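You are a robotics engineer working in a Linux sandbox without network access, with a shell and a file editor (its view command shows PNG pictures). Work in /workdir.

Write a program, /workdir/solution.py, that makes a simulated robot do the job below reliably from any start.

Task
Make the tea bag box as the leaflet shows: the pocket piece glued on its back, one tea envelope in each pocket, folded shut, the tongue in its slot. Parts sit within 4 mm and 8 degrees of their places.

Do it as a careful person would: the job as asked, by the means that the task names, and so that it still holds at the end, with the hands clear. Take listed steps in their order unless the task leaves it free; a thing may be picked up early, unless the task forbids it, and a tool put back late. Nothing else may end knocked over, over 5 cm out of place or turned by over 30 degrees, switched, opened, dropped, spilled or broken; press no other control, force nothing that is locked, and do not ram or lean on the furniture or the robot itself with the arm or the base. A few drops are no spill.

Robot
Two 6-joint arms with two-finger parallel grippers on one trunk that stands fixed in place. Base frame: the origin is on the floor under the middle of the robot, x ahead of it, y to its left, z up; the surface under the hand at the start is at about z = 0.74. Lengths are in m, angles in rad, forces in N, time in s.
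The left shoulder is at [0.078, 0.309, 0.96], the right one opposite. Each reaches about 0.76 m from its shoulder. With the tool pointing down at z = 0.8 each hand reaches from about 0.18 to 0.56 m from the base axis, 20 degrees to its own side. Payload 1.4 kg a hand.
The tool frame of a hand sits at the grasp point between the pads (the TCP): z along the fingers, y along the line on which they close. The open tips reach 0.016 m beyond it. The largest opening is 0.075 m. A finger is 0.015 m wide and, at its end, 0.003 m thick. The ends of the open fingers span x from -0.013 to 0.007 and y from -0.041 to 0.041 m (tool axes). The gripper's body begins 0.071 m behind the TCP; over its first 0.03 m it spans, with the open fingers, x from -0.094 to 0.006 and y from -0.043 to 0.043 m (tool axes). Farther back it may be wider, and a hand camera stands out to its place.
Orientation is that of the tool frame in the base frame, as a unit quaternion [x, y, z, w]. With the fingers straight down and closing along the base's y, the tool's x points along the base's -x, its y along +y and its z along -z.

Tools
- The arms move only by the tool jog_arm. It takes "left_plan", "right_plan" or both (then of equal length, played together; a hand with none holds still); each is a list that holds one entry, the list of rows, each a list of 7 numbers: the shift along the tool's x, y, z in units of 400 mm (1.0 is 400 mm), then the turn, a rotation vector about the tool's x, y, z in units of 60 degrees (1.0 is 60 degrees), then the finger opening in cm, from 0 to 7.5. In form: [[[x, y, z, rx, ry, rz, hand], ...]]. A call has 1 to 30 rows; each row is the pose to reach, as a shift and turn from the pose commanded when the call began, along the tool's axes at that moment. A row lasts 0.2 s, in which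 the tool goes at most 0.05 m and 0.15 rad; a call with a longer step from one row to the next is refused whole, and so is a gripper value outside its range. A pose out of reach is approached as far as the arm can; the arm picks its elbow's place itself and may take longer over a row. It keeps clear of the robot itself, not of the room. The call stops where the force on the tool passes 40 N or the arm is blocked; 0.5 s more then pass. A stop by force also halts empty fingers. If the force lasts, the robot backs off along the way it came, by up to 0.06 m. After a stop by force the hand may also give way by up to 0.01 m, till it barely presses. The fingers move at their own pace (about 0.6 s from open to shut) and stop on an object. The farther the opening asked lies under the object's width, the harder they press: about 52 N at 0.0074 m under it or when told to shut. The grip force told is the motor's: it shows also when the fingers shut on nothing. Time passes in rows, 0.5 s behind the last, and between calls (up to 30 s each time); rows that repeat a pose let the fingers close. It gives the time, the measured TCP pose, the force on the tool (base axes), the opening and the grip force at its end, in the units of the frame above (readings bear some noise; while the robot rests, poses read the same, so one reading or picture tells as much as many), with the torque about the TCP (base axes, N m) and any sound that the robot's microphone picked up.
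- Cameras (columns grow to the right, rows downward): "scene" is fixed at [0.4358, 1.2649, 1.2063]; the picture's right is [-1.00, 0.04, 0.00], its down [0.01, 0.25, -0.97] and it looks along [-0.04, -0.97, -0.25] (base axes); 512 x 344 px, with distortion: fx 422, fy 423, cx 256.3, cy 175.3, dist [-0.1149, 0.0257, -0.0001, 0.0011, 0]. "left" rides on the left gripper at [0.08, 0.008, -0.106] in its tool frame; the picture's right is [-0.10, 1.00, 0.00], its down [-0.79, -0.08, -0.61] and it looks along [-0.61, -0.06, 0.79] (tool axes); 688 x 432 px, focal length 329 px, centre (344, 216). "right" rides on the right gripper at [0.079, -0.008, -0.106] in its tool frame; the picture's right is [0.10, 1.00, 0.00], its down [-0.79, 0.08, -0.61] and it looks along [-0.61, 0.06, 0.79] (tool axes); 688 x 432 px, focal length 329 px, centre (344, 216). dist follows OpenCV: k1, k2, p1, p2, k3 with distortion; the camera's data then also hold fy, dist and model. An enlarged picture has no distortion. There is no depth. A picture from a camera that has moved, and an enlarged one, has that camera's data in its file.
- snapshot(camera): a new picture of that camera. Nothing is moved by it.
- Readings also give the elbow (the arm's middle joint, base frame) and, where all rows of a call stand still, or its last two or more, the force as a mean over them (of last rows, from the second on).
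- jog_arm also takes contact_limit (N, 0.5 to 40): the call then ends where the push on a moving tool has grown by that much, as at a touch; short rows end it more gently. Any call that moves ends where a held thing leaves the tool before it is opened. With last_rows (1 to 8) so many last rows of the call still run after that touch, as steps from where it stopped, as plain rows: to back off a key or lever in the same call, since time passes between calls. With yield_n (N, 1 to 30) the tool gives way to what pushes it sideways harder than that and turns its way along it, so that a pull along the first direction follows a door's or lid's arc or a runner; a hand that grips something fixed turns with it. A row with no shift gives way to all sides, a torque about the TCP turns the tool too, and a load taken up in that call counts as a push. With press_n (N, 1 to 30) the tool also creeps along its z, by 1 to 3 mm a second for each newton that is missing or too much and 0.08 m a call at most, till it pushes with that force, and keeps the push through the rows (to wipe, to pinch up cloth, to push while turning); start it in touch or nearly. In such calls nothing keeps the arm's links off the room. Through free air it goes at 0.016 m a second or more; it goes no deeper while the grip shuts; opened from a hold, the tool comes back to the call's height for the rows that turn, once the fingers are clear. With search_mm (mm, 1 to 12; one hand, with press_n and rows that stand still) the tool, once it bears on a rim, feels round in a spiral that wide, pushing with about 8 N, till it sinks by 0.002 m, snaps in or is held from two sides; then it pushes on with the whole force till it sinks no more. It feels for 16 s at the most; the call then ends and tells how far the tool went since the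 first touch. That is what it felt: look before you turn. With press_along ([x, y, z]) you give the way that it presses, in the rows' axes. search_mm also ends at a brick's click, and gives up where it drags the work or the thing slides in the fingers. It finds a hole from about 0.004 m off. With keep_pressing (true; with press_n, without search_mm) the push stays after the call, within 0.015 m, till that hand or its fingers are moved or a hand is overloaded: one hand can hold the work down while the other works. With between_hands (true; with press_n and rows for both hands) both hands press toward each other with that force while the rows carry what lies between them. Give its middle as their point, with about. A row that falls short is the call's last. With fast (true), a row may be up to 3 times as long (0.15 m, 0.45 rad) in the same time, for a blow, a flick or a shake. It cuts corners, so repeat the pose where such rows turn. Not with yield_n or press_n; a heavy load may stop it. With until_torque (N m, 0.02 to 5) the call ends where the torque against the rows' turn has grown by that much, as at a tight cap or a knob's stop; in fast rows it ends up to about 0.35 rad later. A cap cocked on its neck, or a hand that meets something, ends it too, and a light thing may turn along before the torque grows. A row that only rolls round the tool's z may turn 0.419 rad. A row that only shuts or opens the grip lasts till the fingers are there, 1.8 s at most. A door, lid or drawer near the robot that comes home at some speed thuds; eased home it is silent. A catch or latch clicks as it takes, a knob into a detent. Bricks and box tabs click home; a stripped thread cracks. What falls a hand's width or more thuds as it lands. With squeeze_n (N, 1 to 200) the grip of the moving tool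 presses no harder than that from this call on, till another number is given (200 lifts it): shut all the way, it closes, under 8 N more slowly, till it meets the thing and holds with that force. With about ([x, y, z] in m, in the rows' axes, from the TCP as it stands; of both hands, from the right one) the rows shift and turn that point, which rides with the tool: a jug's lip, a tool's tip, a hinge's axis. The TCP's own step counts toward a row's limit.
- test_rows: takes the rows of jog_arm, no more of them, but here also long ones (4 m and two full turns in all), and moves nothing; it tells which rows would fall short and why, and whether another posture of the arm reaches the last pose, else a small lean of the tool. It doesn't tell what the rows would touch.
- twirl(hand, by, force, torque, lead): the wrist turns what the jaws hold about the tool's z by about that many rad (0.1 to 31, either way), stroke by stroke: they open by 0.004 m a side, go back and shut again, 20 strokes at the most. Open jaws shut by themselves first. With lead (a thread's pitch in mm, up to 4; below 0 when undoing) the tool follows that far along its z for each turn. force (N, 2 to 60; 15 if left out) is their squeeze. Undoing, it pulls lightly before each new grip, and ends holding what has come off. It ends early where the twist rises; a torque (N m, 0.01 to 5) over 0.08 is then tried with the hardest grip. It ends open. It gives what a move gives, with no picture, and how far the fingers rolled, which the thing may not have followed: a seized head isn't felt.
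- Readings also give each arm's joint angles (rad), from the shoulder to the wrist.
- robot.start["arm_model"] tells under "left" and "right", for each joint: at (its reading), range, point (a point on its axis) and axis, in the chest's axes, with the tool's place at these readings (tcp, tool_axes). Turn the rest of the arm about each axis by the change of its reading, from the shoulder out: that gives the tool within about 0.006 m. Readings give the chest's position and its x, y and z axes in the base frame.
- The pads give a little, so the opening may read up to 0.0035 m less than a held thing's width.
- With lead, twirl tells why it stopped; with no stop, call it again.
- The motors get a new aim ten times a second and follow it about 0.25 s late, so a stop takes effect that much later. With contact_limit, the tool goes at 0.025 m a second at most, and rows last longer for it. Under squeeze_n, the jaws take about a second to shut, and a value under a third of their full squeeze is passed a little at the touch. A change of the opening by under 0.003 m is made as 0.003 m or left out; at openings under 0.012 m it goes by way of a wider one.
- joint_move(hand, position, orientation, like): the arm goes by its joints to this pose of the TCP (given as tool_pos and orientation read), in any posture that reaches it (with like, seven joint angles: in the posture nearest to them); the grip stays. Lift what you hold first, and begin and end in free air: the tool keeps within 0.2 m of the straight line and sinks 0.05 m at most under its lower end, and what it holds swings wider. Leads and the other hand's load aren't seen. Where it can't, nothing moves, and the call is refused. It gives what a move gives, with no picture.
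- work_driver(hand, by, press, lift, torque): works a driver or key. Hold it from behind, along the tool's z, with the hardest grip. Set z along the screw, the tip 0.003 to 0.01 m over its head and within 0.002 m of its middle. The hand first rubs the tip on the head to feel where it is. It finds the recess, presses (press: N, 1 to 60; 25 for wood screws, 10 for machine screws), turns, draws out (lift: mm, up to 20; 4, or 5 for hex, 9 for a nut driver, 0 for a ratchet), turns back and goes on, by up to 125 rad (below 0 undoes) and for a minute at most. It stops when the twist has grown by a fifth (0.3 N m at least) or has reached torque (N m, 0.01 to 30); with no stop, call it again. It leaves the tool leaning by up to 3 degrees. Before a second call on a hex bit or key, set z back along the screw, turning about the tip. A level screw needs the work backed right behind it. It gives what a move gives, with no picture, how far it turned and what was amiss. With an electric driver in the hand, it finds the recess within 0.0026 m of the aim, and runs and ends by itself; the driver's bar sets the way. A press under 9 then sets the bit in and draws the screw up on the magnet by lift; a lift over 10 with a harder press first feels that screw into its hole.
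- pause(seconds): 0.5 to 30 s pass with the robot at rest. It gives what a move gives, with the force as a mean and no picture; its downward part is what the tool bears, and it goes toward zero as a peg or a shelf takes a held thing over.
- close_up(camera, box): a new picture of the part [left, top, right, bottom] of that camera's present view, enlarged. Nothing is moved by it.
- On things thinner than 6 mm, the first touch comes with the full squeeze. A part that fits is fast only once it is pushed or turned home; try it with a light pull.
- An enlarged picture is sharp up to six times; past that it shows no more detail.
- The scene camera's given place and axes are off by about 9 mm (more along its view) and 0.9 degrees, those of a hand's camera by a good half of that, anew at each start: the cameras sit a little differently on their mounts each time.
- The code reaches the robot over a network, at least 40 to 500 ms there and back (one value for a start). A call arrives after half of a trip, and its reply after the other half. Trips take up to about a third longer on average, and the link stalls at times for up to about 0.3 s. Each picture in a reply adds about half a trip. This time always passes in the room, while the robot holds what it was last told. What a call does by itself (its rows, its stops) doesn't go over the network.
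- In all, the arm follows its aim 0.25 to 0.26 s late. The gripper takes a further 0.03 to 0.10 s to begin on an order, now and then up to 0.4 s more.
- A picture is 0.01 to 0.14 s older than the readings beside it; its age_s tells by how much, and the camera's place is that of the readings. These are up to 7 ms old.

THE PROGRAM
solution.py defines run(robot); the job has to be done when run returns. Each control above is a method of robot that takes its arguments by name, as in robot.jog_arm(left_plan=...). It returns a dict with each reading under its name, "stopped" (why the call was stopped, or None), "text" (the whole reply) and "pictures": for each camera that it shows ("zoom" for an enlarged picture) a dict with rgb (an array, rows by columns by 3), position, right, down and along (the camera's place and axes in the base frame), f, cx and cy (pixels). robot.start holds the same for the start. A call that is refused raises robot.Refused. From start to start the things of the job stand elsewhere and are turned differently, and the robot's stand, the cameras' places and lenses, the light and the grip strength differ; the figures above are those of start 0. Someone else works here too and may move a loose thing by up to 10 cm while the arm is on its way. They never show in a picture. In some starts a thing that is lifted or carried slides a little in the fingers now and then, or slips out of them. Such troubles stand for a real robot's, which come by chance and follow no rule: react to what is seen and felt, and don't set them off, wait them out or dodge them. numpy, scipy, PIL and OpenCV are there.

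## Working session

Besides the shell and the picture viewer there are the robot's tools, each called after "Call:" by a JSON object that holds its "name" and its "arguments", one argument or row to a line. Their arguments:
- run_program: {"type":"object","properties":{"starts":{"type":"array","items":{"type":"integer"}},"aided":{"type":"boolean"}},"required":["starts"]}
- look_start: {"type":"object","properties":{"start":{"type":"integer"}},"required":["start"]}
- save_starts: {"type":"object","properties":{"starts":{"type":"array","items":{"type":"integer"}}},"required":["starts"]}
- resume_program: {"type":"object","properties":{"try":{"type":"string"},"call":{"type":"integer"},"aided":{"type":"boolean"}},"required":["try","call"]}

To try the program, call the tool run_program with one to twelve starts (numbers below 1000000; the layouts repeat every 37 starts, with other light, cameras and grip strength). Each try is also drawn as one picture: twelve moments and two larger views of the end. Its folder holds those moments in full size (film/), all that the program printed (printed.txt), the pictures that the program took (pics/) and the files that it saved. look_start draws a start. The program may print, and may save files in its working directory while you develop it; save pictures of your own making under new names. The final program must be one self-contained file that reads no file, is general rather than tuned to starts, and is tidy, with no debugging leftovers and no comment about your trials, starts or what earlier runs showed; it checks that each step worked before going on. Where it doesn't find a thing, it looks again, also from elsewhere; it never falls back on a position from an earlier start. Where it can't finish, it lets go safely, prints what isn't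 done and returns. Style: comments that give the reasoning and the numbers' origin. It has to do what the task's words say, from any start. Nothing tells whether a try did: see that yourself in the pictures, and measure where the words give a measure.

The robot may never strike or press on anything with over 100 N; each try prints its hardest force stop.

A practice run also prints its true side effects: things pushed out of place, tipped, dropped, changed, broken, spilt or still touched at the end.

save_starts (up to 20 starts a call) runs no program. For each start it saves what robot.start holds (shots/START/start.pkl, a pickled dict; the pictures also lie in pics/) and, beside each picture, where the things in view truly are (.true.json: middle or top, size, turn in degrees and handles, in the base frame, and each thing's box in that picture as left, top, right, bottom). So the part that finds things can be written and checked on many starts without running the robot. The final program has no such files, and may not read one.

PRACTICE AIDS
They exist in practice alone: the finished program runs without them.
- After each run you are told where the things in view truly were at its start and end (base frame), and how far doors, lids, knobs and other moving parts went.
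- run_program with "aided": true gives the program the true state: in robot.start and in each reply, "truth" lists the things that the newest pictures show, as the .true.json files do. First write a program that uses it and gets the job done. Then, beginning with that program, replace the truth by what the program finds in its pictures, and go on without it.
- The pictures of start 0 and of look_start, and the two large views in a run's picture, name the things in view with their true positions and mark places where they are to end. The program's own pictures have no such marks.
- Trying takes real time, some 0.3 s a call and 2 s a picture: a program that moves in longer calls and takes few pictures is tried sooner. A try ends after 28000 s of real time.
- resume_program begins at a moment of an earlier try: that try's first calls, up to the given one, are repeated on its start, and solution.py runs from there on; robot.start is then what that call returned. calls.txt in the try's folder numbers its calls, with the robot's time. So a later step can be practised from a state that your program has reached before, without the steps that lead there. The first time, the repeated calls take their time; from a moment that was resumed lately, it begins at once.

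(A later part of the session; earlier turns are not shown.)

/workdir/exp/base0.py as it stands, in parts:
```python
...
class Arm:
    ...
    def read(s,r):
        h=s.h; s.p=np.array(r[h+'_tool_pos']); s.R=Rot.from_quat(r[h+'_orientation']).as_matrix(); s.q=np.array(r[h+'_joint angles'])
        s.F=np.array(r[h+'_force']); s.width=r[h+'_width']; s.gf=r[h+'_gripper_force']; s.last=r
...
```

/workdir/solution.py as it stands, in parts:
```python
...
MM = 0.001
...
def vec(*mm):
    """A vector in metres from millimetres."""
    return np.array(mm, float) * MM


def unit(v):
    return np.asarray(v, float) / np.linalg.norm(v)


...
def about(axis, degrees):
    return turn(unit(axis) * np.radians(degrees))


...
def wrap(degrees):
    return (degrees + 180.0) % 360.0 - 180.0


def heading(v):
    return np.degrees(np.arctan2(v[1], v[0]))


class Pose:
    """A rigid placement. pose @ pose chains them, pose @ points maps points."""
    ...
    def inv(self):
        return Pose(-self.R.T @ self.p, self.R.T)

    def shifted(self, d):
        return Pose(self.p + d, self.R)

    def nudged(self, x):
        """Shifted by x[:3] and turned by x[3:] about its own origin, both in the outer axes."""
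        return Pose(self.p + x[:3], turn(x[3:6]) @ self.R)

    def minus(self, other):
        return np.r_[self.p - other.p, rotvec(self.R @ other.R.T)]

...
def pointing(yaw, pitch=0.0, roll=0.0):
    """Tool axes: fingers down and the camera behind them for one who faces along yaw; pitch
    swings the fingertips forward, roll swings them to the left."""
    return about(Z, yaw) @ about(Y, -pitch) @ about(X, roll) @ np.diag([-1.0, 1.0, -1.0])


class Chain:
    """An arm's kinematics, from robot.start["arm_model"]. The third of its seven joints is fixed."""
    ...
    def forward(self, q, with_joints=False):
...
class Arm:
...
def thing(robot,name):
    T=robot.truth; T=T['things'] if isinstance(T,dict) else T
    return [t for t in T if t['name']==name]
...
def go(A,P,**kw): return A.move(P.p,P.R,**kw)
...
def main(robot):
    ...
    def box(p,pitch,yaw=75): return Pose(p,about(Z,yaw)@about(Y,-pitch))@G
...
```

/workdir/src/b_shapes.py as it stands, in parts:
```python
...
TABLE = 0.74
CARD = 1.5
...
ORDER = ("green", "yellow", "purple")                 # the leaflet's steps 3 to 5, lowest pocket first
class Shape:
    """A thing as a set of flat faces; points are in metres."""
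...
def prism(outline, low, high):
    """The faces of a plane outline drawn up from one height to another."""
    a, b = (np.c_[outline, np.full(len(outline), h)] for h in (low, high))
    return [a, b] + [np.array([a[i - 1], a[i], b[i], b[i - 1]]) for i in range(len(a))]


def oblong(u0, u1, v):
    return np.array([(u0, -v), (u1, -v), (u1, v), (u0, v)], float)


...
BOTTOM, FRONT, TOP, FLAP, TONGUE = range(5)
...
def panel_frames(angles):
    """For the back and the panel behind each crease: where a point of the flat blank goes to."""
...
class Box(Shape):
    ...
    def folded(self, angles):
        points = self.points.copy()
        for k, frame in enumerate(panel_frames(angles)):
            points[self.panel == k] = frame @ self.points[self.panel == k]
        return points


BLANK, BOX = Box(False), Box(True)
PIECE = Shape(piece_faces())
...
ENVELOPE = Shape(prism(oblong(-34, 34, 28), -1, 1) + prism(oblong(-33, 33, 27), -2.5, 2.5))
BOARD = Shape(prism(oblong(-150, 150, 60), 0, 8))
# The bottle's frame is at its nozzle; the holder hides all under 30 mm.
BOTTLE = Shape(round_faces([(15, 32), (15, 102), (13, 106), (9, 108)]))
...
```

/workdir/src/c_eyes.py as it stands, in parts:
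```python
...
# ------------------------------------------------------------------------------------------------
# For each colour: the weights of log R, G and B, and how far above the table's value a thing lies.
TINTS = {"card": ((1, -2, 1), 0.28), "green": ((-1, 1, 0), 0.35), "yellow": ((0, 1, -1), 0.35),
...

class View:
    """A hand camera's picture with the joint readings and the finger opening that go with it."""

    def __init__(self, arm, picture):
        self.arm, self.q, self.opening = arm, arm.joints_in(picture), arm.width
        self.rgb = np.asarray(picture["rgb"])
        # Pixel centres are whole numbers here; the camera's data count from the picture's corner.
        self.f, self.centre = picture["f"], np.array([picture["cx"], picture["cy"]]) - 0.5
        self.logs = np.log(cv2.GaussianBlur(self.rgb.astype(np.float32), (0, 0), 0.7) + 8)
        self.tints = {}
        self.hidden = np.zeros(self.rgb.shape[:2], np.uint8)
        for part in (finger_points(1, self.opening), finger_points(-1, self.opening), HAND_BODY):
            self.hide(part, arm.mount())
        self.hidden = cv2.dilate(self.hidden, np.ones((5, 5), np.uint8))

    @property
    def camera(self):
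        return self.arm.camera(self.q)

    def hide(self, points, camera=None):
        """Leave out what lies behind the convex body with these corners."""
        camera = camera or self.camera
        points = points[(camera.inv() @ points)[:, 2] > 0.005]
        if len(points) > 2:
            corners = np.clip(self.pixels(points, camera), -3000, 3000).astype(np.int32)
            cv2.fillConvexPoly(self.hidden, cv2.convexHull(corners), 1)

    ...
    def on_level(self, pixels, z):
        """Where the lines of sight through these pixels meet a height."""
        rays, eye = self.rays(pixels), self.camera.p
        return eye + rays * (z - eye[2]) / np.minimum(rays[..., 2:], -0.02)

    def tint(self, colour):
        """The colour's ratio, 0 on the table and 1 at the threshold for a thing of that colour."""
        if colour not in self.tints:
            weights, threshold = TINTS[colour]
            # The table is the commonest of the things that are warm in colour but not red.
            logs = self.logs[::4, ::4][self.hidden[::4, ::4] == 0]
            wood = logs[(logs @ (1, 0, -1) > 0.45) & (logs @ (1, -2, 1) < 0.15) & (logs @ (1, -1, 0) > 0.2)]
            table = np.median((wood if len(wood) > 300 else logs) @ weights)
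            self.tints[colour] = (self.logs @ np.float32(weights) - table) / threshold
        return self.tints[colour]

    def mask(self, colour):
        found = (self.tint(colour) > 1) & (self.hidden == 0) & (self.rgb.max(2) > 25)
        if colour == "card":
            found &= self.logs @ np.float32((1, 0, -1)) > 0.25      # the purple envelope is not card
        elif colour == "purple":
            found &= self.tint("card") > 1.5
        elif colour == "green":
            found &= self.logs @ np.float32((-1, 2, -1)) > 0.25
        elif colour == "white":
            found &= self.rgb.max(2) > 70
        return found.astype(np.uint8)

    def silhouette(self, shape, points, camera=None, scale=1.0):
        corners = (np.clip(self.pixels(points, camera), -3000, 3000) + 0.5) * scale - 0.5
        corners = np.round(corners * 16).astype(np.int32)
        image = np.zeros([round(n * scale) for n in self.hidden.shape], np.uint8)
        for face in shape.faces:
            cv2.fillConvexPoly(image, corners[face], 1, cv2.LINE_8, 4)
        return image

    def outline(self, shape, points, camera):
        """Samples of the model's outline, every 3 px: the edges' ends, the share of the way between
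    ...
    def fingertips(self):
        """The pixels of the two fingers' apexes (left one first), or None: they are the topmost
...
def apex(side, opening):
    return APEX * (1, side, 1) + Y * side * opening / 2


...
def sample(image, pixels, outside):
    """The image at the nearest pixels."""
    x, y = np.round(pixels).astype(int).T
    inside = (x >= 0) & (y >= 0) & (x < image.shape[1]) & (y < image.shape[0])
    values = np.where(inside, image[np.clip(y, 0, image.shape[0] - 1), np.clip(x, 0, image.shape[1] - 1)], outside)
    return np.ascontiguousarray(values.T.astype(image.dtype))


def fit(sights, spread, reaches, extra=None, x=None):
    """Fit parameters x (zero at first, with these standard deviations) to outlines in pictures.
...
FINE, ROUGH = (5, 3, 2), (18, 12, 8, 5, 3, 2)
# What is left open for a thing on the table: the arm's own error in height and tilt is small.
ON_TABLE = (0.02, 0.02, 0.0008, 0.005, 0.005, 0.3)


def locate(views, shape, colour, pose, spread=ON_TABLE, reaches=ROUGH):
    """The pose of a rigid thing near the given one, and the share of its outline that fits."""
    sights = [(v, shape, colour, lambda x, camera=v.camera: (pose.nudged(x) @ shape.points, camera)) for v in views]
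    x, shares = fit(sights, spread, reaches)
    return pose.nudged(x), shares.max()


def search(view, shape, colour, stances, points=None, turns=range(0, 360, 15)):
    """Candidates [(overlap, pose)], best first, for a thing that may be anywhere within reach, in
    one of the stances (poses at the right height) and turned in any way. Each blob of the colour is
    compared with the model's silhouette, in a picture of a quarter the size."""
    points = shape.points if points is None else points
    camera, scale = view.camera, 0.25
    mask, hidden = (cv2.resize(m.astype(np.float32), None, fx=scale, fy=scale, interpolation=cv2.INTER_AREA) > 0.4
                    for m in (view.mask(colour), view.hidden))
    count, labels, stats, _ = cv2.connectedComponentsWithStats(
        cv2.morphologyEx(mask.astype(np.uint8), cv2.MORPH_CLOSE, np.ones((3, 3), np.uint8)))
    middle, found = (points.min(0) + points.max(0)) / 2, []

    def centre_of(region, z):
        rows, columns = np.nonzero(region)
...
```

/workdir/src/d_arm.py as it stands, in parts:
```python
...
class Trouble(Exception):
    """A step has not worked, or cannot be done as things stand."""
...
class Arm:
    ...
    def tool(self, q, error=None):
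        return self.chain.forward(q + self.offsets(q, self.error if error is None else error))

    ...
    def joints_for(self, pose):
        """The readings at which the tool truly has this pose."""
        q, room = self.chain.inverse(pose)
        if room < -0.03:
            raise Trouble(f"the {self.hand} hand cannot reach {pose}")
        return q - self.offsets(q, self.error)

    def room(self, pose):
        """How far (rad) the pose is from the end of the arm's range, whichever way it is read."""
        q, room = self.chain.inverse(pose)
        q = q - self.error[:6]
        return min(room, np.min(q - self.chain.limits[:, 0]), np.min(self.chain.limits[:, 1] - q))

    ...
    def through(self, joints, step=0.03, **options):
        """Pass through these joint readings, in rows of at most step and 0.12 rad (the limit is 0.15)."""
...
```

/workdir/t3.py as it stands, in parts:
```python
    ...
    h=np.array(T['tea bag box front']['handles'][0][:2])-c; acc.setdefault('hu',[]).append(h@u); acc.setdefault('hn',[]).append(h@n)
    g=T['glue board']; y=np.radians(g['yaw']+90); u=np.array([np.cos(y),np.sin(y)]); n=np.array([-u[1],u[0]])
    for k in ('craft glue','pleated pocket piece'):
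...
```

```bash
cd /workdir; python3 - <<'EOF'
s=open('src/c_eyes.py').read()
a=s.index('# For each colour'); b=s.index('class View')
s=s[:a]+'''# A colour is the pair log(R/G), log(B/G), less the table's. Card lies near (0.14, 0.23) and up to
# (0.6, 0.1) in its own shade, the envelopes near (-0.6, -0.1), (0, -0.6) and (0.1, 0.7), and white
# near (-0.3, 0.3). For each: weights that give 1 about halfway from the table, and bounds on the pair.
TINTS = {"card": ((3.7, 3.7), (-0.03, -1), (2, 0.45)), "green": ((-3.0, 0), (-2, -0.45), (0, 0.15)),
         "yellow": ((0, -3.3), (-0.3, -2), (0.2, 0)), "purple": ((0, 2.4), (-0.08, 0.47), (0.45, 2)),
         "white": ((-2.7, 2.7), (-2, 0.1), (-0.1, 1))}


'''+s[b:]
s=s.replace('''        self.logs = np.log(cv2.GaussianBlur(self.rgb.astype(np.float32), (0, 0), 0.7) + 8)
        self.tints = {}
''','')
s=s.replace('''        self.hidden = cv2.dilate(self.hidden, np.ones((5, 5), np.uint8))
''','''        self.hidden = cv2.dilate(self.hidden, np.ones((5, 5), np.uint8))
        smooth = cv2.GaussianBlur(self.rgb.astype(np.float32), (0, 0), 0.7) + 8
        pairs = np.log(smooth[..., ::2] / smooth[..., 1:2])
        # The table is what lies near (0.28, -0.34); bright pictures are paler, so they are stretched.
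        wood = pairs[(np.abs(pairs - (0.32, -0.36)) < (0.12, 0.15)).all(2) & (self.hidden == 0)]
        self.colours = pairs - (np.median(wood, 0) if len(wood) > 5000 else np.float32((0.28, -0.34)))
        self.colours *= 1 + np.clip(smooth[..., 1:2] - 125, 0, 60) / 100
''')
a=s.index('    def tint('); b=s.index('    def silhouette')
s=s[:a]+'''    def tint(self, colour):
        return self.colours @ np.float32(TINTS[colour][0])

    def mask(self, colour):
        _, low, high = TINTS[colour]
        within = ((self.colours > low) & (self.colours < high)).all(2)
        return ((self.tint(colour) > 1) & within & (self.hidden == 0) & (self.rgb.max(2) > 25)).astype(np.uint8)

'''+s[b:]
open('src/c_eyes.py','w').write(s)
EOF
cat > src/e_room.py <<'EOF'


# ------------------------------------------------------------------------------------------------
# The room. The robot does not keep clear of it by itself, so each thing is kept as a block.
# ------------------------------------------------------------------------------------------------
def block(pose, points):
    """The block round some points of a frame: (pose of its middle, half sizes)."""
    low, high = np.min(points, 0), np.max(points, 0)
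    return pose @ Pose((low + high) / 2), (high - low) / 2


class Room:
    def __init__(self, arms):
        self.arms = arms
        # The plate that the arms stand on, as the cameras show it.
        self.blocks = {"plate": block(Pose(), [(-0.3, -0.45, 0.7), (0.16, 0.45, 0.87)])}

    def gap(self, balls, without=(), beside=None):
        """The least distance from these balls to the table, the blocks and another set of balls."""
        gaps = [] if "table" in without else [balls[:, 2] - TABLE - balls[:, 3]]
        for name, (pose, half) in self.blocks.items():
            if name not in without:
                out = np.abs(pose.inv() @ balls[:, :3]) - half
                gaps.append(np.linalg.norm(np.maximum(out, 0), axis=1) + np.minimum(out.max(1), 0) - balls[:, 3])
        if beside is not None:
            apart = np.linalg.norm(balls[:, None, :3] - beside[:, :3], axis=2) - beside[:, 3]
            gaps.append(apart.min(1) - balls[:, 3])
        return np.min(gaps)

    def other(self, arm):
        return self.arms["left" if arm.hand == "right" else "right"]

    def ease(self, arm, poses, without=(), opening=None, fingers=True, beside=None):
        """How comfortably the arm takes all these poses: 1 stands for 0.1 rad left in every joint
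        and 15 mm round the hand, and below 0 a pose is out of reach or touches something."""
        least = min(arm.room(pose) for pose in poses) / 0.1
        for pose in poses if least > 0 else []:
            balls = arm.balls(arm.joints_for(pose), opening, fingers)
            least = min(least, self.gap(balls, without, beside) / 0.015)
        return least

    def travel(self, arm, pose, step=0.035):
        """Take the arm by its joints to a pose; it rises at either end as far as it must to keep clear."""
        other = self.other(arm)
        beside, ends = other.balls(other.q), (arm.joints_for(arm.goal), arm.joints_for(pose))
        opening = max(arm.width, arm.opening / 100)

        def gap(q):
            return self.gap(arm.balls(q, opening), beside=beside)

        def raised(q, height):
            """Straight up, and as far back toward the arm's base as its reach asks for."""
            at = arm.tool(q)
            for back in (0, 0.03, 0.06, 0.1, 0.15, 0.2):
                above = at.shifted(Z * height + unit((arm.chain.base - at.p) * (1, 1, 0)) * back)
                if arm.room(above) > 0.02:
                    return [arm.joints_for(above)]
            return [np.clip(q - np.array([0, 3, 0, 0, 0, 0]) * height, *arm.chain.limits.T)]

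        wanted, best = min(0.02, gap(ends[0]) - 0.002, gap(ends[1]) - 0.002), (-np.inf, None)
        heights = (0, 0.03, 0.07, 0.12, 0.18)
        for up, down in sorted(((a, b) for a in heights for b in heights), key=sum):
            way = [ends[0], *(raised(ends[0], up) if up else []), *(raised(ends[1], down) if down else []), ends[1]]
            path = [a + (b - a) * s for a, b in zip(way, way[1:])
                    for s in np.linspace(0, 1, int(np.abs(b - a).max() / 0.06) + 3)]
            # Away from the ends a full 20 mm is asked for, since things may not be quite where they seem.
            tips = np.array([arm.chain.forward(q).p for q in path])
            away = np.minimum(*(np.linalg.norm(tips - tips[k], axis=1) for k in (0, -1)))
            spare = min(gap(q) - min(0.02, wanted + max(0, d - 0.02) / 4) for q, d in zip(path, away))
            best = max(best, (spare, way), key=lambda entry: entry[0])
            if spare >= 0:
                break
        if best[0] < -0.012:
            raise Trouble(f"no clear way for the {arm.hand} hand")
        if not arm.through(best[1][1:], step):
            raise Trouble(f"the {arm.hand} hand was stopped on its way")
        arm.goal = pose
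EOF
cat > src/f_survey.py <<'EOF'


# ------------------------------------------------------------------------------------------------
# Finding the things, and calibrating the arms on the flat blank.
# ------------------------------------------------------------------------------------------------
UPRIGHT = about(Y, 90)          # x down, and z (the inside, or the label) level
BOARD_TOP = TABLE + 0.008
STANCES = {
    "blank": [Pose(Z * (TABLE + CARD * MM))],
    "piece": [Pose(Z * (BOARD_TOP + 0.0445), UPRIGHT), Pose(Z * TABLE)],
    "envelope": [Pose(Z * (BOARD_TOP + 0.034), UPRIGHT), Pose(Z * (TABLE + 0.0025))],
    "bottle": [Pose(Z * (BOARD_TOP + 0.012))],
}


def facing(point, R, distance):
    """The pose with these axes at which the hand's camera has the point at some distance, in the
    upper middle of its picture (22 degrees off the fingers' line), where the fingers hide nothing."""
    return Pose(point - R @ (vec(80, 0, -106) + distance * np.array([-0.375, 0, 0.927])), R)


class Bench:
    """The two arms, the room, and where each thing was last seen."""

    def __init__(self, robot):
        self.robot = robot
        self.arms = {hand: Arm(robot, hand) for hand in ("left", "right")}
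        self.left, self.right = self.arms["left"], self.arms["right"]
        self.room = Room(self.arms)
        self.where = {}
        self.angles = FLAT.copy()       # the creases' angles, degrees
        self.glued = False

    def model(self, name):
        """Shape, colour and stances of a thing."""
        if name == "box":
            shape = BOX if self.glued else BLANK
            return shape, shape.folded(self.angles), "card", STANCES["blank"]
        shape, colour, kind = {"piece": (PIECE, "card", name), "bottle": (BOTTLE, "white", name)}.get(
            name, (ENVELOPE, name, "envelope"))
        return shape, shape.points, colour, STANCES[kind]

    def put(self, name, pose):
        """Note where a thing is; None if it is in a hand or has become part of the box."""
        self.where[name] = pose
        self.room.blocks.pop(name, None)
        if pose is not None:
            self.room.blocks[name] = block(pose, self.model(name)[1])

    def look(self, arm):
        view, other = arm.look(), self.room.other(arm)
        corners = np.array([(x, y, z) for x in (-1, 1) for y in (-1, 1) for z in (-1, 1)]) * 0.85
        for ball in other.balls(other.q):
            view.hide(ball[:3] + corners * ball[3])
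        return view

    def park(self, arm):
        """Up and to the arm's own side, with the fingers down."""
        self.room.travel(arm, Pose((0.27, np.sign(arm.chain.base[1]) * 0.33, 0.98), pointing(0, 10)))

    def spot(self, view, name):
        """(score, pose) of the best match for a thing anywhere in a picture; the score is 0 if none."""
        shape, points, colour, stances = self.model(name)
        turns = [0] if name == "bottle" else range(0, 360, 10)
        best, tried = (0.0, None), []
        for overlap, pose in search(view, shape, colour, stances, points, turns):
            if overlap < 0.35 or len(tried) == 6:
                break
            if any(np.linalg.norm(pose.minus(p) * (20, 20, 20, 1, 1, 1)) < 0.6 for p in tried):
                continue
            tried.append(pose)
            pose, share = locate([view], shape, colour, pose, ROUGHLY_ON_TABLE, points=points)
            if name == "box" and not self.right_way_round(view, pose):
                continue
            best = max(best, (share * min(1, overlap / 0.7), pose), key=lambda entry: entry[0])
        return best

    def right_way_round(self, view, pose):
        """The blank's two ends look much alike in outline, but the flap's inside is white."""
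        frames, shares = panel_frames(self.angles), []
        for panel, u in ((FLAP + 1, -101), (FRONT + 1, 155)):
            pixels = view.pixels(pose @ frames[panel] @ (np.array([(u + a, b, 0) for a in range(-9, 10, 3)
                                                                 for b in range(-30, 31, 3)]) * MM))
            pixels = pixels[sample(view.hidden, pixels, 1) == 0]
            shares.append(np.mean(sample(view.tint("card"), pixels, 0) < 1) if len(pixels) > 20 else np.nan)
        return shares[0] > 0.25 and not shares[1] > 0.25 if np.isfinite(shares[0]) else shares[1] < 0.25

    def survey_poses(self, arm):
        """Views of the whole table from high up, the likeliest first."""
        side = np.sign(arm.chain.base[1])
        return [Pose((x, side * y, z), pointing(side * yaw, pitch)) for x, y, z, yaw, pitch in (
            (0.28, 0.17, 0.98, 0, 0), (0.34, 0.27, 1.0, 0, 10), (0.25, 0.26, 1.0, -40, -5),
            (0.36, 0.15, 1.0, 35, 5), (0.4, 0.2, 1.02, -20, 20))]

    def find(self, names, arms):
        """Look over the table until each of the named things has been seen well."""
        best = {name: (0.0, None) for name in names}
        for k in range(5):
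            for arm in arms:
                if all(score > 0.7 for score, _ in best.values()):
                    break
                try:
                    self.room.travel(arm, self.survey_poses(arm)[k])
                except Trouble:
                    continue
                view = self.look(arm)
                for name in names:
                    best[name] = max(best[name], self.spot(view, name), key=lambda entry: entry[0])
                    if best[name][0] > 0.45:
                        self.put(name, best[name][1])
        for name, (score, _) in best.items():
            if score <= 0.45:
                raise Trouble(f"the {name} is not to be seen")

    def survey(self):
        """Raise the hands, find everything, and note the furniture that goes with it."""
        for arm in self.arms.values():
            arm.opening = 7.5
            arm.go(arm.pose.shifted(Z * np.clip(0.93 - arm.pose.p[2], 0.001, 0.15)))
        self.find(["box", "piece", "bottle", *ORDER], [self.left, self.right])
        self.note_boards()

    def note_boards(self):
        """The boards (300 x 120 mm) lie under their things. The leaflet's stand (420 mm wide, leaning
        back) and the tea things are behind and beside them; all of that space is left alone."""
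        where, blocks = self.where, self.room.blocks
        bottle, far, near = where["bottle"].p, where["green"].p, where["yellow"].p
        glue = Pose((*bottle[:2], TABLE), about(Z, heading(bottle - where["piece"] @ vec(0, 0, 18))))
        rack = Pose((*(far + near)[:2] / 2, TABLE), about(Z, heading(far - near)))
        blocks["holder"] = block(glue, [vec(-22, -22, 0), vec(22, 22, 50)])
        glue = glue @ Pose(vec(-85, 0, 0))
        blocks["glue board"], blocks["rack"] = block(glue, BOARD.points), block(rack, BOARD.points)
        for u in (-90, 0, 90):
            blocks[f"bars {u}"] = block(rack, [vec(u - 10, -36, 0), vec(u + 10, 36, 26)])
        x, y = (glue.p + rack.p)[:2] / 2
        blocks["leaflet"] = block(Pose((x + 0.17, y - 0.07, TABLE), about(Y, 25)), [(0, -0.25, 0), (0.3, 0.25, 0.3)])
        blocks["far side"] = block(Pose(), [(x + 0.23, -0.7, 0.7), (1.0, 0.8, 0.9)])
        blocks["left side"] = block(Pose(), [(0.2, glue.p[1] + 0.13, 0.7), (1.0, 0.8, 0.80)])

    def calibration_poses(self, arm, count):
        """Views of the blank in postures that differ as much as they can, in a short order."""
        middle, other = self.where["box"] @ vec(25, 0, 0), self.room.other(arm)
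        poses = [facing(middle, pointing(yaw, pitch, roll), distance)
                 for yaw in range(-120, 121, 30) for distance in (0.24, 0.31)
                 for pitch, roll in ((0, 0), (25, 0), (-25, 0), (0, 30), (0, -30), (20, 25), (20, -25))]
        poses = [p for p in poses if self.room.ease(arm, [p], beside=other.balls(other.q)) > 1.5]
        if len(poses) < count:
            raise Trouble(f"the {arm.hand} hand has no room to look at the blank")
        joints = np.array([arm.joints_for(p) for p in poses])
        apart = np.linalg.norm((joints[:, None] - joints) * (2, 1.5, 1.5, 1, 1, 0.5), axis=2)
        chosen = [int(apart.sum(1).argmin())]
        while len(chosen) < count:
            chosen.append(int(apart[chosen].min(0).argmax()))
        return [poses[k] for k in sorted(chosen, key=lambda k: joints[k, 5])]

    def calibrate(self, arm, count=8):
        """Fit the arm's errors, together with the blank's place, to the blank's outline in several
        pictures and to the fingertips, which show how the camera sits on the hand."""
        self.park(self.room.other(arm))
        views = []
        for k, pose in enumerate(self.calibration_poses(arm, count)):
            arm.opening = 7.5 if k < count / 2 else 2.0
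            self.room.travel(arm, pose)
            views.append(self.look(arm))
        tips = [(view.opening, view.fingertips()) for view in views]
        tips = [(opening, pixels) for opening, pixels in tips if pixels is not None]
        if len(tips) < 3:
            raise Trouble("the fingertips are not to be made out")
        blank, n = self.where["box"], len(ERROR_SPREAD)

        def blank_at(x):
            return Pose((*(blank.p[:2] + x[n:n + 2]), TABLE + CARD * MM), about(Z, blank.yaw + np.degrees(x[n + 2])))

        def tip_misses(x):
            mount = arm.mount(x[:n])
            misses = np.array([views[0].pixels([apex(-1, opening), apex(1, opening)], mount) - pixels
                               for opening, pixels in tips]).ravel()
            return 4 * misses / (1 + (misses / 0.5) ** 2) ** 0.25

        # Each picture is first matched by itself, since the readings may be 15 mm and 6 degrees off.
        corners = np.array([(u, v, 0) for u in (-124, 25, 173) for v in (-40, 40)]) * MM
        seen = [locate([view], BLANK, "card", blank, (0.02, 0.02, 0.02, 0.05, 0.05, 0.1), (30, *ROUGH)) for view in views]
        marks = [(view, view.pixels(pose @ corners)) for view, (pose, share) in zip(views, seen) if share > 0.6]
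        if len(marks) < count - 3:
            raise Trouble("the blank is not where it was seen")
        spread = np.r_[ERROR_SPREAD, 0.02, 0.02, 0.1]
        x = spread * least_squares(lambda s: np.concatenate(
            [(view.pixels(blank_at(s * spread) @ corners, arm.camera(view.q, s[:n] * spread[:n])) - pixels).ravel()
             for view, pixels in marks] + [tip_misses(s * spread), s]),
            np.r_[arm.error, 0, 0, 0] / spread, loss="soft_l1", max_nfev=12).x
        sights = [(view, BLANK, "card", lambda x, q=view.q: (blank_at(x) @ BLANK.points, arm.camera(q, x[:n])))
                  for view, _ in marks]
        x, shares = fit(sights, spread, FINE, tip_misses, x)
        if np.median(shares) < 0.6:
            raise Trouble("the pictures of the blank do not agree")
        arm.error = x[:n]
        arm.goal = arm.pose
        self.put("box", blank_at(x))
        note("calibrated", arm.hand, np.degrees(x[:6]), x[6:9], x[9:12] / MM, np.degrees(x[12:15]), shares, tip_misses(x).reshape(-1, 4) / 4)  # DEV
EOF
python3 - <<'EOF'
s=open('/workdir/src/c_eyes.py').read()
s=s.replace('''ON_TABLE = (0.02, 0.02, 0.0008, 0.005, 0.005, 0.3)
''','''ON_TABLE = (0.02, 0.02, 0.0008, 0.005, 0.005, 0.3)
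ROUGHLY_ON_TABLE = (0.03, 0.03, 0.004, 0.02, 0.02, 0.3)
''').replace('''def locate(views, shape, colour, pose, spread=ON_TABLE, reaches=ROUGH):''','''def locate(views, shape, colour, pose, spread=ON_TABLE, reaches=ROUGH, points=None):''').replace('''    sights = [(v, shape, colour, lambda x, camera=v.camera: (pose.nudged(x) @ shape.points, camera)) for v in views]''','''    points = shape.points if points is None else points
    sights = [(v, shape, colour, lambda x, camera=v.camera: (pose.nudged(x) @ points, camera)) for v in views]''')
open('/workdir/src/c_eyes.py','w').write(s)
EOF
cat > devkit.py <<'EOF'

# ---------------- DEV HARNESS ----------------
import pickle,base64,zlib,traceback,sys
np.set_printoptions(precision=2,suppress=True,linewidth=200)
_out=open('out.txt','w'); _R=[None]
def note(*a):
    r=_R[0]; print('#%d t%.0f'%(r.n,r.t),*[(' '.join(str(x).split()) if isinstance(x,np.ndarray) else round(float(x),4) if isinstance(x,(float,np.floating)) else x) for x in a],file=_out,flush=True)
class Log:
    def __init__(s,robot,n=0):
        s.r=robot; s.start=robot.start; s.Refused=robot.Refused; s.log=[]; s.n=n; s.t=robot.start.get('time',0); s.truth=robot.start.get('truth'); s.pics=0
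    def __getattr__(s,name):
        def f(**kw):
            s.n+=1; r=getattr(s.r,name)(**kw); s.t=r.get('time',s.t)
            if r.get('truth'): s.truth=r['truth']
            ex=[l for l in r['text'].split('\n') if not l.startswith(('time','left','right','chest','taken','stops so far')) and 'times; it has' not in l]
            if ex: note('   !!',ex)
            s.log.append((s.n,name,kw,{k:v for k,v in r.items() if k not in('pictures','text')})); return r
        return f
def things():
    T=_R[0].truth or []; return T['things'] if isinstance(T,dict) else T
def tr(*names):
    return ' '.join(t['name'].split()[-1]+'='+(str(t['now']) if 'now' in t else '%s/%s/%s'%(np.array(t['centre'])*1000,t.get('yaw'),t.get('tilt'))) for t in things() if any(t['name'].endswith(n) for n in names))
HING=('box','bottom','front','top','flap','tongue')
def enc(o):
    if isinstance(o,Pose): return ('POSE',o.p,o.R)
    if isinstance(o,dict): return {k:enc(v) for k,v in o.items()}
    if isinstance(o,(list,tuple)): return type(o)(enc(v) for v in o)
    return o
def dec(o):
    if isinstance(o,tuple) and len(o)==3 and isinstance(o[0],str) and o[0]=='POSE': return Pose(o[1],o[2])
    if isinstance(o,dict): return {k:dec(v) for k,v in o.items()}
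    if isinstance(o,(list,tuple)): return type(o)(dec(v) for v in o)
    return o
def armstate(a): return enc({k:v for k,v in vars(a).items() if k not in('robot','chain')})
def ck(job,tag):
    st=dict(n=_R[0].n,t=_R[0].t,model=job.model_,arms={h:armstate(a) for h,a in job.arms.items()},blocks=enc(job.room.blocks),
            job=enc({k:v for k,v in vars(job).items() if k not in('robot','arms','left','right','room','model_')}))
    pickle.dump(st,open(f'ck_{tag}.pkl','wb')); note('== checkpoint',tag)
def restore(cls,robot,st):
    job=cls.__new__(cls); job.robot=robot; job.arms={}; job.model_=st['model']
    for h in('left','right'):
        a=job.arms[h]=Arm.__new__(Arm); a.robot=robot; a.chain=Chain(st['model'],h); vars(a).update(dec(st['arms'][h]))
    job.left,job.right=job.arms['left'],job.arms['right']; job.room=Room(job.arms); job.room.blocks=dec(st['blocks']); vars(job).update(dec(st['job'])); return job
_views=[]
_vinit=View.__init__
def _vi(s,arm,picture):
    _vinit(s,arm,picture); _views.append(dict(n=_R[0].n,hand=arm.hand,arm=armstate(arm),pos=list(picture['position']),truth=_R[0].truth))
if 'OFFLINE' not in globals(): View.__init__=_vi
def scene(tag,p,w=70):
    robot=_R[0]; c=JOB[0].model_['scene']; d=np.array(p)-c['position']; z=d@c['along']; W,H=c['size']
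    u=c['cx']+c['f']*(d@c['right'])/z; v=c['cy']+c['f']*(d@c['down'])/z; hh=w*H/W
    u=np.clip(u,w,W-w); v=np.clip(v,hh,H-hh)
    robot.close_up(camera='scene',box=[int(u-w),int(v-hh),int(u+w),int(v+hh)]); note(tag,tr(*HING))
JOB=[None]
def run(robot):
    cls=globals().get('Job',Bench)
    if CHECKPOINT:
        st=pickle.loads(zlib.decompress(base64.b64decode(CHECKPOINT))); robot=_R[0]=Log(robot,st['n']); robot.t=st['t']; job=restore(cls,robot,st)
    else:
        robot=_R[0]=Log(robot); job=cls(robot); c=robot.start['pictures']['scene']
        job.model_={k:robot.start[k] for k in('arm_model','chest position','chest axes')}
        job.model_['scene']={**{k:v for k,v in c.items() if k!='rgb'},'size':c['rgb'].shape[1::-1]}
    JOB[0]=job
    try: main(job)
    except Exception: note('CRASH',traceback.format_exc())
    finally: note('end cpu',time.process_time()); pickle.dump({'model':job.model_,'log':robot.log,'views':_views},open('log.pkl','wb'))
EOF
cat > build.py <<'EOF'
# build.py main.py [run tag]: dev build -> solution.py ; build.py final -> the deliverable
import sys,glob,re,base64,zlib,pickle
src=''.join(open(f).read() for f in sorted(glob.glob('/workdir/src/[a-y]_*.py')))
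if sys.argv[1]=='final':
    out=''.join(l for l in (src+open('/workdir/src/z_run.py').read()).splitlines(True) if not l.rstrip().endswith('# DEV'))
else:
    c=''
    if len(sys.argv)>2:
        d=glob.glob(f'/workdir/runs/{sys.argv[2]}*')[0]; raw=open(f'{d}/ck_{sys.argv[3]}.pkl','rb').read(); c=base64.b64encode(zlib.compress(raw)).decode(); print('resume',d.split('/')[-1],'call',pickle.loads(raw)['n'])
    out=src+open('/workdir/devkit.py').read()+f'CHECKPOINT={c!r}\n'+open(sys.argv[1]).read()
compile(out,'solution.py','exec'); open('/workdir/solution.py','w').write(out)
EOF
cat > dev0.py <<'EOF'
# offline helpers
import pickle,json,glob,sys,os
OFFLINE=1
for f in sorted(glob.glob('/workdir/src/[a-y]_*.py')): exec(compile(open(f).read(),f,'exec'),globals())
_cwd=os.getcwd(); os.chdir('/tmp'); exec(open('/workdir/devkit.py').read()); os.chdir(_cwd)
def note(*a): print(*[(' '.join(str(x).split()) if isinstance(x,np.ndarray) else round(float(x),4) if isinstance(x,(float,np.floating)) else x) for x in a])
class Fake:
    def __init__(s,st): s.start=st
def truth(s):
    T={}
    for f in glob.glob(f'/workdir/shots/{s}/pics/*.true.json'):
        d=json.load(open(f)); d=d['things'] if isinstance(d,dict) else d
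        for t in d: T[t['name']+str(np.round(t['centre'][0],2)) if 'envelope' in t['name'] else t['name']]=t
    return T
def pic(f):
    c=json.load(open(f[:-4]+'.json')); c['rgb']=cv2.imread(f)[...,::-1].copy(); return c
def rundir(r): return glob.glob(f'/workdir/runs/{r}*')[0]
def views(r):
    "call number -> View, with the arm as it was then"
    d=rundir(r); lg=pickle.load(open(d+'/log.pkl','rb')); out={}
    files=sorted(f for f in glob.glob(d+'/pics/*.png') if f.endswith(('left.png','right.png')) and '/000_' not in f)
    for f,v in zip(files,lg['views']):
        a=Arm.__new__(Arm); a.chain=Chain(lg['model'],v['hand']); vars(a).update(dec(v['arm'])); w=out[v['n']]=View(a,pic(f)); w.truth=v['truth']; w.file=f
    return out
def job_at(r,tag): return restore(globals().get('Job',Bench),None,pickle.load(open(rundir(r)+f'/ck_{tag}.pkl','rb')))
def draw(view,shape,points,img=None,col=(0,255,255)):
    img=view.rgb.copy() if img is None else img
    for p in view.outline(shape,points,view.camera)[2]: cv2.circle(img,tuple(np.round(p).astype(int)),0,col,-1)
    return img
def show(imgs,cols=2,scale=1):
    imgs=[cv2.resize(i,None,fx=scale,fy=scale,interpolation=cv2.INTER_AREA if scale<1 else cv2.INTER_CUBIC) for i in imgs]
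    while len(imgs)%cols: imgs.append(imgs[0]*0)
    cv2.imwrite('/tmp/m.png',np.vstack([np.hstack(imgs[i:i+cols]) for i in range(0,len(imgs),cols)])[...,::-1])
EOF
cat > t12.py <<'EOF'
exec(open('dev0.py').read())
for s in range(0,20):
    st=pickle.load(open(f'shots/{s}/start.pkl','rb')); T=truth(s); B=Bench(Fake(st)); o=[]; t0=time.time()
    env=sorted([t for k,t in T.items() if 'envelope' in k],key=lambda t:t['centre'][0])
    tt=dict(box=T.get('tea bag box'),piece=T.get('pleated pocket piece'),bottle=T.get('craft glue'),**(dict(zip(('yellow','purple','green'),env)) if len(env)==3 else {}))
    for h in('left','right'):
        v=View(B.arms[h],st['pictures'][h])
        for n in tt:
            sc,P=B.spot(v,n)
            if sc>0.3 and tt[n]:
                c=P@(vec(0,0,18) if n=='piece' else vec(0,0,54) if n=='bottle' else vec(0,0,0)); a=wrap((P.yaw+90 if n=='box' else heading(P.R[:,2])+90)-tt[n]['yaw'])
                o.append(f"{h[0]}:{n} {sc:.2f} {np.linalg.norm(c-tt[n]['centre'])*1000:.0f}mm {a if n!='bottle' else 0:.0f}")
    print(s,' | '.join(o),'%.1fs'%(time.time()-t0))
EOF
python3 t12.py
```

```text
0 l:box 1.00 30mm 3 | l:piece 0.93 20mm 4 | l:bottle 0.35 189mm 0 | r:box 0.99 12mm 3 | r:piece 0.90 563mm 167 | r:yellow 0.54 8mm 2 | r:purple 0.55 12mm -178 | r:green 0.57 65mm -165 2.3s
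1 l:box 0.99 6mm 3 | l:piece 0.91 12mm 1 | l:yellow 0.47 22mm -162 | l:purple 0.47 16mm 4 | l:green 0.46 22mm -176 | r:box 0.99 6mm 0 | r:piece 0.84 628mm -75 | r:bottle 0.56 201mm 0 | r:yellow 0.69 3mm 180 | r:purple 0.56 3mm -179 | r:green 0.85 49mm -17 2.8s
2 l:box 0.99 36mm 1 | l:piece 0.98 35mm 0 | l:yellow 0.38 46mm -174 | l:purple 0.37 54mm -174 | l:green 0.34 66mm 109 | r:box 0.98 56mm 172 | r:bottle 0.34 222mm 0 | r:yellow 0.58 11mm 171 | r:purple 0.44 8mm -8 | r:green 0.55 47mm -17 2.0s
3 l:box 0.80 97mm 178 | l:piece 0.79 22mm -3 | l:bottle 0.90 555mm 0 | l:yellow 0.36 8mm 2 | l:purple 0.39 13mm -179 | l:green 0.37 86mm 103 | r:box 0.99 6mm -1 | r:yellow 0.61 12mm -1 | r:purple 0.42 44mm -10 | r:green 0.53 44mm -2 2.3s
4 l:box 0.99 5mm -1 | l:piece 0.97 11mm -2 | l:bottle 0.45 13mm 0 | l:yellow 0.73 5mm 8 | l:green 0.50 15mm 180 | r:yellow 0.48 21mm -180 1.9s
5 l:box 1.00 10mm 1 | l:piece 1.00 14mm -2 | l:bottle 0.52 517mm 0 | l:yellow 0.47 10mm 2 | r:box 0.99 7mm 3 | r:piece 0.95 494mm -171 | r:yellow 0.39 17mm -176 2.4s
6 l:box 0.64 65mm -2 | l:piece 0.94 21mm -3 | l:bottle 0.61 531mm 0 | l:yellow 0.69 20mm -164 | l:green 0.43 137mm 180 | r:piece 0.41 443mm 133 | r:bottle 0.37 829mm 0 | r:yellow 0.40 37mm -179 1.9s
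7 l:box 0.99 91mm -180 | l:piece 0.85 6mm -1 | l:bottle 0.47 16mm 0 | r:box 0.99 91mm 179 | r:piece 0.81 566mm 168 | r:bottle 0.38 256mm 0 1.2s
8 l:box 0.99 18mm -2 | l:piece 0.96 9mm -3 | l:bottle 0.58 18mm 0 | l:green 0.33 31mm -3 | r:box 1.00 22mm 0 | r:bottle 0.51 243mm 0 | r:yellow 0.52 20mm -1 | r:purple 0.51 19mm -1 | r:green 0.46 81mm -167 2.1s
9 r:box 0.99 85mm -180 | r:piece 0.71 377mm -52 | r:yellow 0.76 7mm 180 | r:purple 0.53 4mm -1 | r:green 0.43 41mm 4 1.6s
10 l:box 0.98 99mm -179 | l:piece 0.96 11mm 0 | l:yellow 0.41 26mm 2 | l:purple 0.45 27mm 3 | r:box 1.00 37mm -0 | r:piece 0.31 363mm -40 | r:yellow 0.40 26mm 176 | r:purple 0.52 100mm -167 1.8s
11 l:box 0.94 19mm 3 | l:piece 0.87 24mm 2 | l:bottle 0.32 175mm 0 | r:box 0.99 19mm 1 | r:piece 0.85 615mm 110 1.4s
12 l:box 1.00 11mm 2 | l:piece 0.71 525mm 50 | l:yellow 0.33 8mm -175 | l:purple 0.42 27mm -177 | l:green 0.44 18mm -175 | r:box 0.95 97mm 180 | r:piece 0.88 605mm -175 | r:yellow 1.00 10mm -179 | r:green 0.58 22mm 179 2.7s
13 l:box 0.99 10mm 3 | l:piece 0.82 27mm 1 | l:bottle 0.71 540mm 0 | l:yellow 0.59 42mm -176 | l:purple 0.48 22mm -174 | r:box 0.83 54mm 1 | r:piece 0.50 346mm -63 | r:yellow 0.50 24mm -3 | r:purple 0.50 80mm 165 2.0s
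14 l:box 0.97 14mm -3 | l:piece 0.91 24mm -5 | l:bottle 0.57 554mm 0 | l:yellow 0.43 16mm -2 | r:box 0.87 34mm 1 | r:piece 0.59 330mm -142 | r:yellow 0.60 20mm -179 | r:green 0.33 89mm -131 2.2s
15 l:box 1.00 31mm -1 | l:piece 0.88 23mm 0 | l:bottle 0.58 185mm 0 | r:box 0.80 99mm -3 | r:piece 0.37 324mm 162 | r:yellow 0.41 49mm -179 1.5s
16 l:box 0.39 23mm 7 | l:piece 0.95 17mm 1 | r:box 0.90 87mm -178 | r:bottle 0.53 839mm 0 | r:yellow 0.42 40mm 8 1.3s
17 l:box 1.00 37mm -2 | l:piece 0.84 33mm -3 | l:yellow 0.72 46mm 17 | r:box 0.99 26mm -2 | r:yellow 0.65 14mm 177 | r:purple 0.56 18mm 177 | r:green 0.60 82mm -10 2.1s
18 l:piece 1.00 38mm -5 | l:yellow 0.47 6mm 176 | l:purple 0.46 11mm -5 | l:green 0.37 25mm 176 | r:box 0.99 24mm 2 | r:piece 0.82 525mm -98 | r:bottle 0.41 539mm 0 | r:purple 0.60 11mm 2 | r:green 0.77 3mm -178 2.3s
19 l:box 1.00 23mm 2 | l:piece 0.83 445mm -117 | l:bottle 0.34 34mm 0 | l:green 0.47 76mm 12 | r:box 1.00 8mm 2 | r:piece 1.00 476mm 171 | r:green 0.41 15mm -178 2.0s
```

```bash
cd /workdir; python3 - <<'EOF'
s=open('src/c_eyes.py').read()
a=s.index('def search(')
s=s[:a]+'''def search(view, shape, points, mask, stances, turns, allowed):
    """Candidates [(overlap, pose)], best first, for a thing that may be at any allowed place, in one
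    of the stances (poses at the right height) and turned in any way. Each blob of the mask is
    compared with the model's silhouette, in a picture of a quarter the size."""
    camera, scale = view.camera, 0.25
    mask, hidden = (cv2.resize(m.astype(np.float32), None, fx=scale, fy=scale, interpolation=cv2.INTER_AREA) > 0.3
                    for m in (mask, view.hidden))
    count, labels = cv2.connectedComponents(cv2.morphologyEx(mask.astype(np.uint8), cv2.MORPH_CLOSE, np.ones((3, 3), np.uint8)))
    middle, found = (points.min(0) + points.max(0)) / 2, []

    def centre_of(region, z):
        rows, columns = np.nonzero(region)
        return view.on_level((np.array([columns.mean(), rows.mean()]) + 0.5) / scale - 0.5, z)

    for k in range(1, count):
        blob = np.zeros(mask.shape, np.uint8)       # filled, since labels and glue make holes in it
        cv2.fillConvexPoly(blob, cv2.convexHull(cv2.findNonZero((labels == k).astype(np.uint8))), 1)
        blob = (blob > 0) & ~hidden
        for stance in stances if blob.sum() > 15 else []:
            z = (stance @ middle)[2]
            target = centre_of(blob, z)
            for angle in turns if allowed(target) else []:
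                pose = Pose(R=about(Z, angle)) @ stance
                pose = pose.shifted(target - pose @ middle)
                for last in (False, False, False, True):
                    drawn = (view.silhouette(shape, pose @ points, camera, scale) > 0) & ~hidden
                    if not drawn.any():
                        break
                    if last:
                        found.append((np.sum(drawn & (mask | blob)) / np.sum(drawn | blob), pose))
                    else:
                        pose = pose.shifted(target - centre_of(drawn, z))
    return sorted(found, key=lambda entry: -entry[0])
'''
s=s.replace('''    def silhouette(self''','''    def shown(self, points):
        """The share of these points that the picture shows."""
        return np.mean(sample(self.hidden, self.pixels(points), 1) == 0)

    def silhouette(self''')
open('src/c_eyes.py','w').write(s)
s=open('src/b_shapes.py').read()
s=s.replace('''BOARD = Shape''','''RACKED = Shape(prism(oblong(-34, 16, 28), -1, 1) + prism(oblong(-33, 16, 27), -2.5, 2.5))   # above the rack's bars
BOARD = Shape''')
open('src/b_shapes.py','w').write(s)
s=open('src/f_survey.py').read()
a=s.index('STANCES = {'); b=s.index('def facing')
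s=s[:a]+'''# How each thing can stand or lie: its shape and its pose, apart from its place and heading.
STANCES = {
    "box": [(BLANK, Pose(Z * (TABLE + CARD * MM)))],
    "piece": [(PIECE, Pose(Z * (BOARD_TOP + 0.0445), UPRIGHT)), (PIECE, Pose(Z * TABLE))],
    "bottle": [(BOTTLE, Pose(Z * (BOARD_TOP + 0.012)))],
    **{colour: [(RACKED, Pose(Z * (BOARD_TOP + 0.034), UPRIGHT)), (ENVELOPE, Pose(Z * (TABLE + 0.0025)))]
       for colour in ORDER}}
COLOURS = {"box": "card", "piece": "card", "bottle": "white", **{colour: colour for colour in ORDER}}


'''+s[b:]
a=s.index('    def model('); b=s.index('    def look(')
s=s[:a]+'''    def model(self, name, pose):
        """The shape that a thing shows in a pose, and its points."""
        if name == "box":
            shape = BOX if self.glued else BLANK
            return shape, shape.folded(self.angles)
        shape = STANCES[name][0 if pose.R[2, 0] < -0.9 and pose.p[2] < 0.79 else -1][0]
        return shape, shape.points

    def put(self, name, pose):
        """Note where a thing is; None if it is in a hand or has become part of the box."""
        self.where[name] = pose
        self.room.blocks.pop(name, None)
        if pose is not None:
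            self.room.blocks[name] = block(pose, self.model(name, pose)[1])

'''+s[b:]
a=s.index('    def spot('); b=s.index('    def survey_poses')
s=s[:a]+'''    def plausible(self, name, p):
        """Whether a thing can be at p. At first the glue board is on the blank's left and the rack on
        its right; later nothing is behind the leaflet's foot, whose drawings would pass for parts."""
        if "leaflet" in self.room.blocks:
            return 0.15 < p[0] < self.room.blocks["far side"][0].p[0] - self.room.blocks["far side"][1][0] - 0.04 and abs(p[1]) < 0.6
        if name == "box" or "box" not in self.where:
            return name == "box" and 0.2 < p[0] < 0.65 and abs(p[1]) < 0.28
        dx, dy = (p - self.where["box"].p)[:2]
        if name == "bottle":
            return "piece" in self.where and 0.06 < np.linalg.norm((p - self.where["piece"].p)[:2]) < 0.25 and -0.1 < dx < 0.2 and 0.14 < dy < 0.42
        return abs(dx) < 0.2 and 0.13 < (dy if name == "piece" else -dy) < 0.42

    def spot(self, view, name):
        """(score, pose) of the best match for a thing anywhere in a picture; the score is 0 if none."""
        colour, best = COLOURS[name], (0.0, None)
        mask = view.mask(colour)
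        if name != "piece" and name != "bottle":        # white labels and the flap's white lining
            mask |= view.mask("white") & cv2.dilate(mask, np.ones((15, 15), np.uint8))
        for _, stance in STANCES[name]:
            shape, points = self.model(name, stance)
            turns = [0] if name == "bottle" else range(0, 180 if name in ORDER else 360, 10)
            tried = []
            for overlap, pose in search(view, shape, points, mask, [stance], turns, lambda p: self.plausible(name, p)):
                if overlap < 0.4 or len(tried) == 4:
                    break
                if any(np.linalg.norm(pose.minus(p) * (20, 20, 20, 1, 1, 1)) < 0.6 for p in tried):
                    continue
                tried.append(pose)
                pose, share = locate([view], shape, colour, pose, ROUGHLY_ON_TABLE, points=points)
                if name != "box" or self.right_way_round(view, pose):
                    score = share * min(1, overlap / 0.7) * min(1, 0.2 + view.shown(pose @ points))
                    best = max(best, (score, pose), key=lambda entry: entry[0])
        return best

    def right_way_round(self, view, pose):
        """The blank's two ends look much alike in outline, but the flap's inside is mostly white."""
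        lining = np.array([(u, v, 0) for u in range(-110, -90, 2) for v in range(-30, 31, 2)]) * MM
        lining = pose @ panel_frames(self.angles)[FLAP + 1] @ lining
        white = sample(view.mask("white"), view.pixels(lining), 0).mean()
        return white > 0.2 * max(view.shown(lining), 0.4) or (self.glued and view.shown(lining) < 0.4)

'''+s[b:]
s=s.replace('''                    best[name] = max(best[name], self.spot(view, name), key=lambda entry: entry[0])
''','''                    if best[name][0] > 0.85:
                        continue
                    best[name] = max(best[name], self.spot(view, name), key=lambda entry: entry[0])
                    note("  spot", arm.hand, name, *best[name])  # DEV
''')
open('src/f_survey.py','w').write(s)
EOF
sed -i 's/            if sc>0.3 and tt\[n\]:/            if sc>0.45 and (n not in B.where): B.put(n,P)\n            if sc>0.3 and tt[n]:/; s/for s in range(0,20)/for s in range(0,20,2)/' t12.py; python3 t12.py
cat > m1.py <<'EOF'
def main(job):
    job.survey(); note(tr('box','piece','glue','envelope'))
    for a in (job.right,job.left):
        job.calibrate(a); note(job.where['box'],tr('box'))
    ck(job,'cal')
EOF
python3 build.py m1.py
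```

```text
0 l:box 1.00 30mm 3 | l:piece 0.84 20mm 4 | r:box 0.99 12mm 3 | r:yellow 0.92 8mm 2 | r:purple 0.98 9mm 2 | r:green 0.68 4mm -176 1.6s
2 l:box 0.99 36mm 1 | l:piece 0.98 35mm 0 | l:bottle 0.52 32mm 0 | l:yellow 0.77 36mm -175 | l:purple 0.66 59mm -174 | r:box 0.99 37mm -8 | r:yellow 0.77 11mm 171 | r:purple 0.95 9mm -8 | r:green 0.85 20mm -9 1.7s
4 l:box 0.99 5mm -1 | l:piece 0.96 11mm -2 | l:bottle 0.50 14mm 0 | l:yellow 0.84 18mm -172 | l:purple 0.73 5mm -180 | l:green 0.93 8mm -180 | r:yellow 0.95 29mm 180 | r:purple 0.51 40mm -4 | r:green 0.65 24mm 177 1.7s
6  0.8s
8 l:box 0.84 18mm -2 | l:piece 0.86 9mm -3 | l:green 0.39 54mm -9 | r:box 1.00 22mm 0 | r:yellow 0.89 17mm 180 | r:purple 0.77 13mm 178 | r:green 0.75 28mm -1 1.8s
10 l:box 1.00 16mm 1 | l:piece 0.96 11mm 0 | l:yellow 0.97 17mm -177 | l:purple 0.87 20mm -176 | r:yellow 0.88 16mm 178 | r:purple 0.42 100mm -172 1.6s
12 l:box 1.00 11mm 2 | l:yellow 0.43 10mm -179 | l:purple 0.67 24mm -177 | l:green 0.72 21mm -175 | r:box 1.00 21mm 0 | r:yellow 0.49 43mm -1 | r:purple 0.70 14mm 179 | r:green 0.95 20mm -1 1.8s
14 l:box 0.84 14mm -3 | l:piece 0.90 24mm -5 | l:yellow 0.76 11mm 180 | l:purple 0.71 17mm -180 | r:yellow 0.97 20mm 179 | r:purple 0.44 22mm 176 1.5s
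16 l:box 0.77 22mm -1 | l:piece 0.86 17mm 1 | r:yellow 1.00 10mm -179 1.3s
18 l:box 1.00 24mm -5 | l:piece 1.00 38mm -5 | l:yellow 0.78 10mm -4 | l:purple 0.93 11mm -4 | l:green 1.00 27mm -5 | r:box 0.73 24mm 2 | r:purple 0.83 6mm -178 | r:green 0.97 6mm 2 1.7s
```

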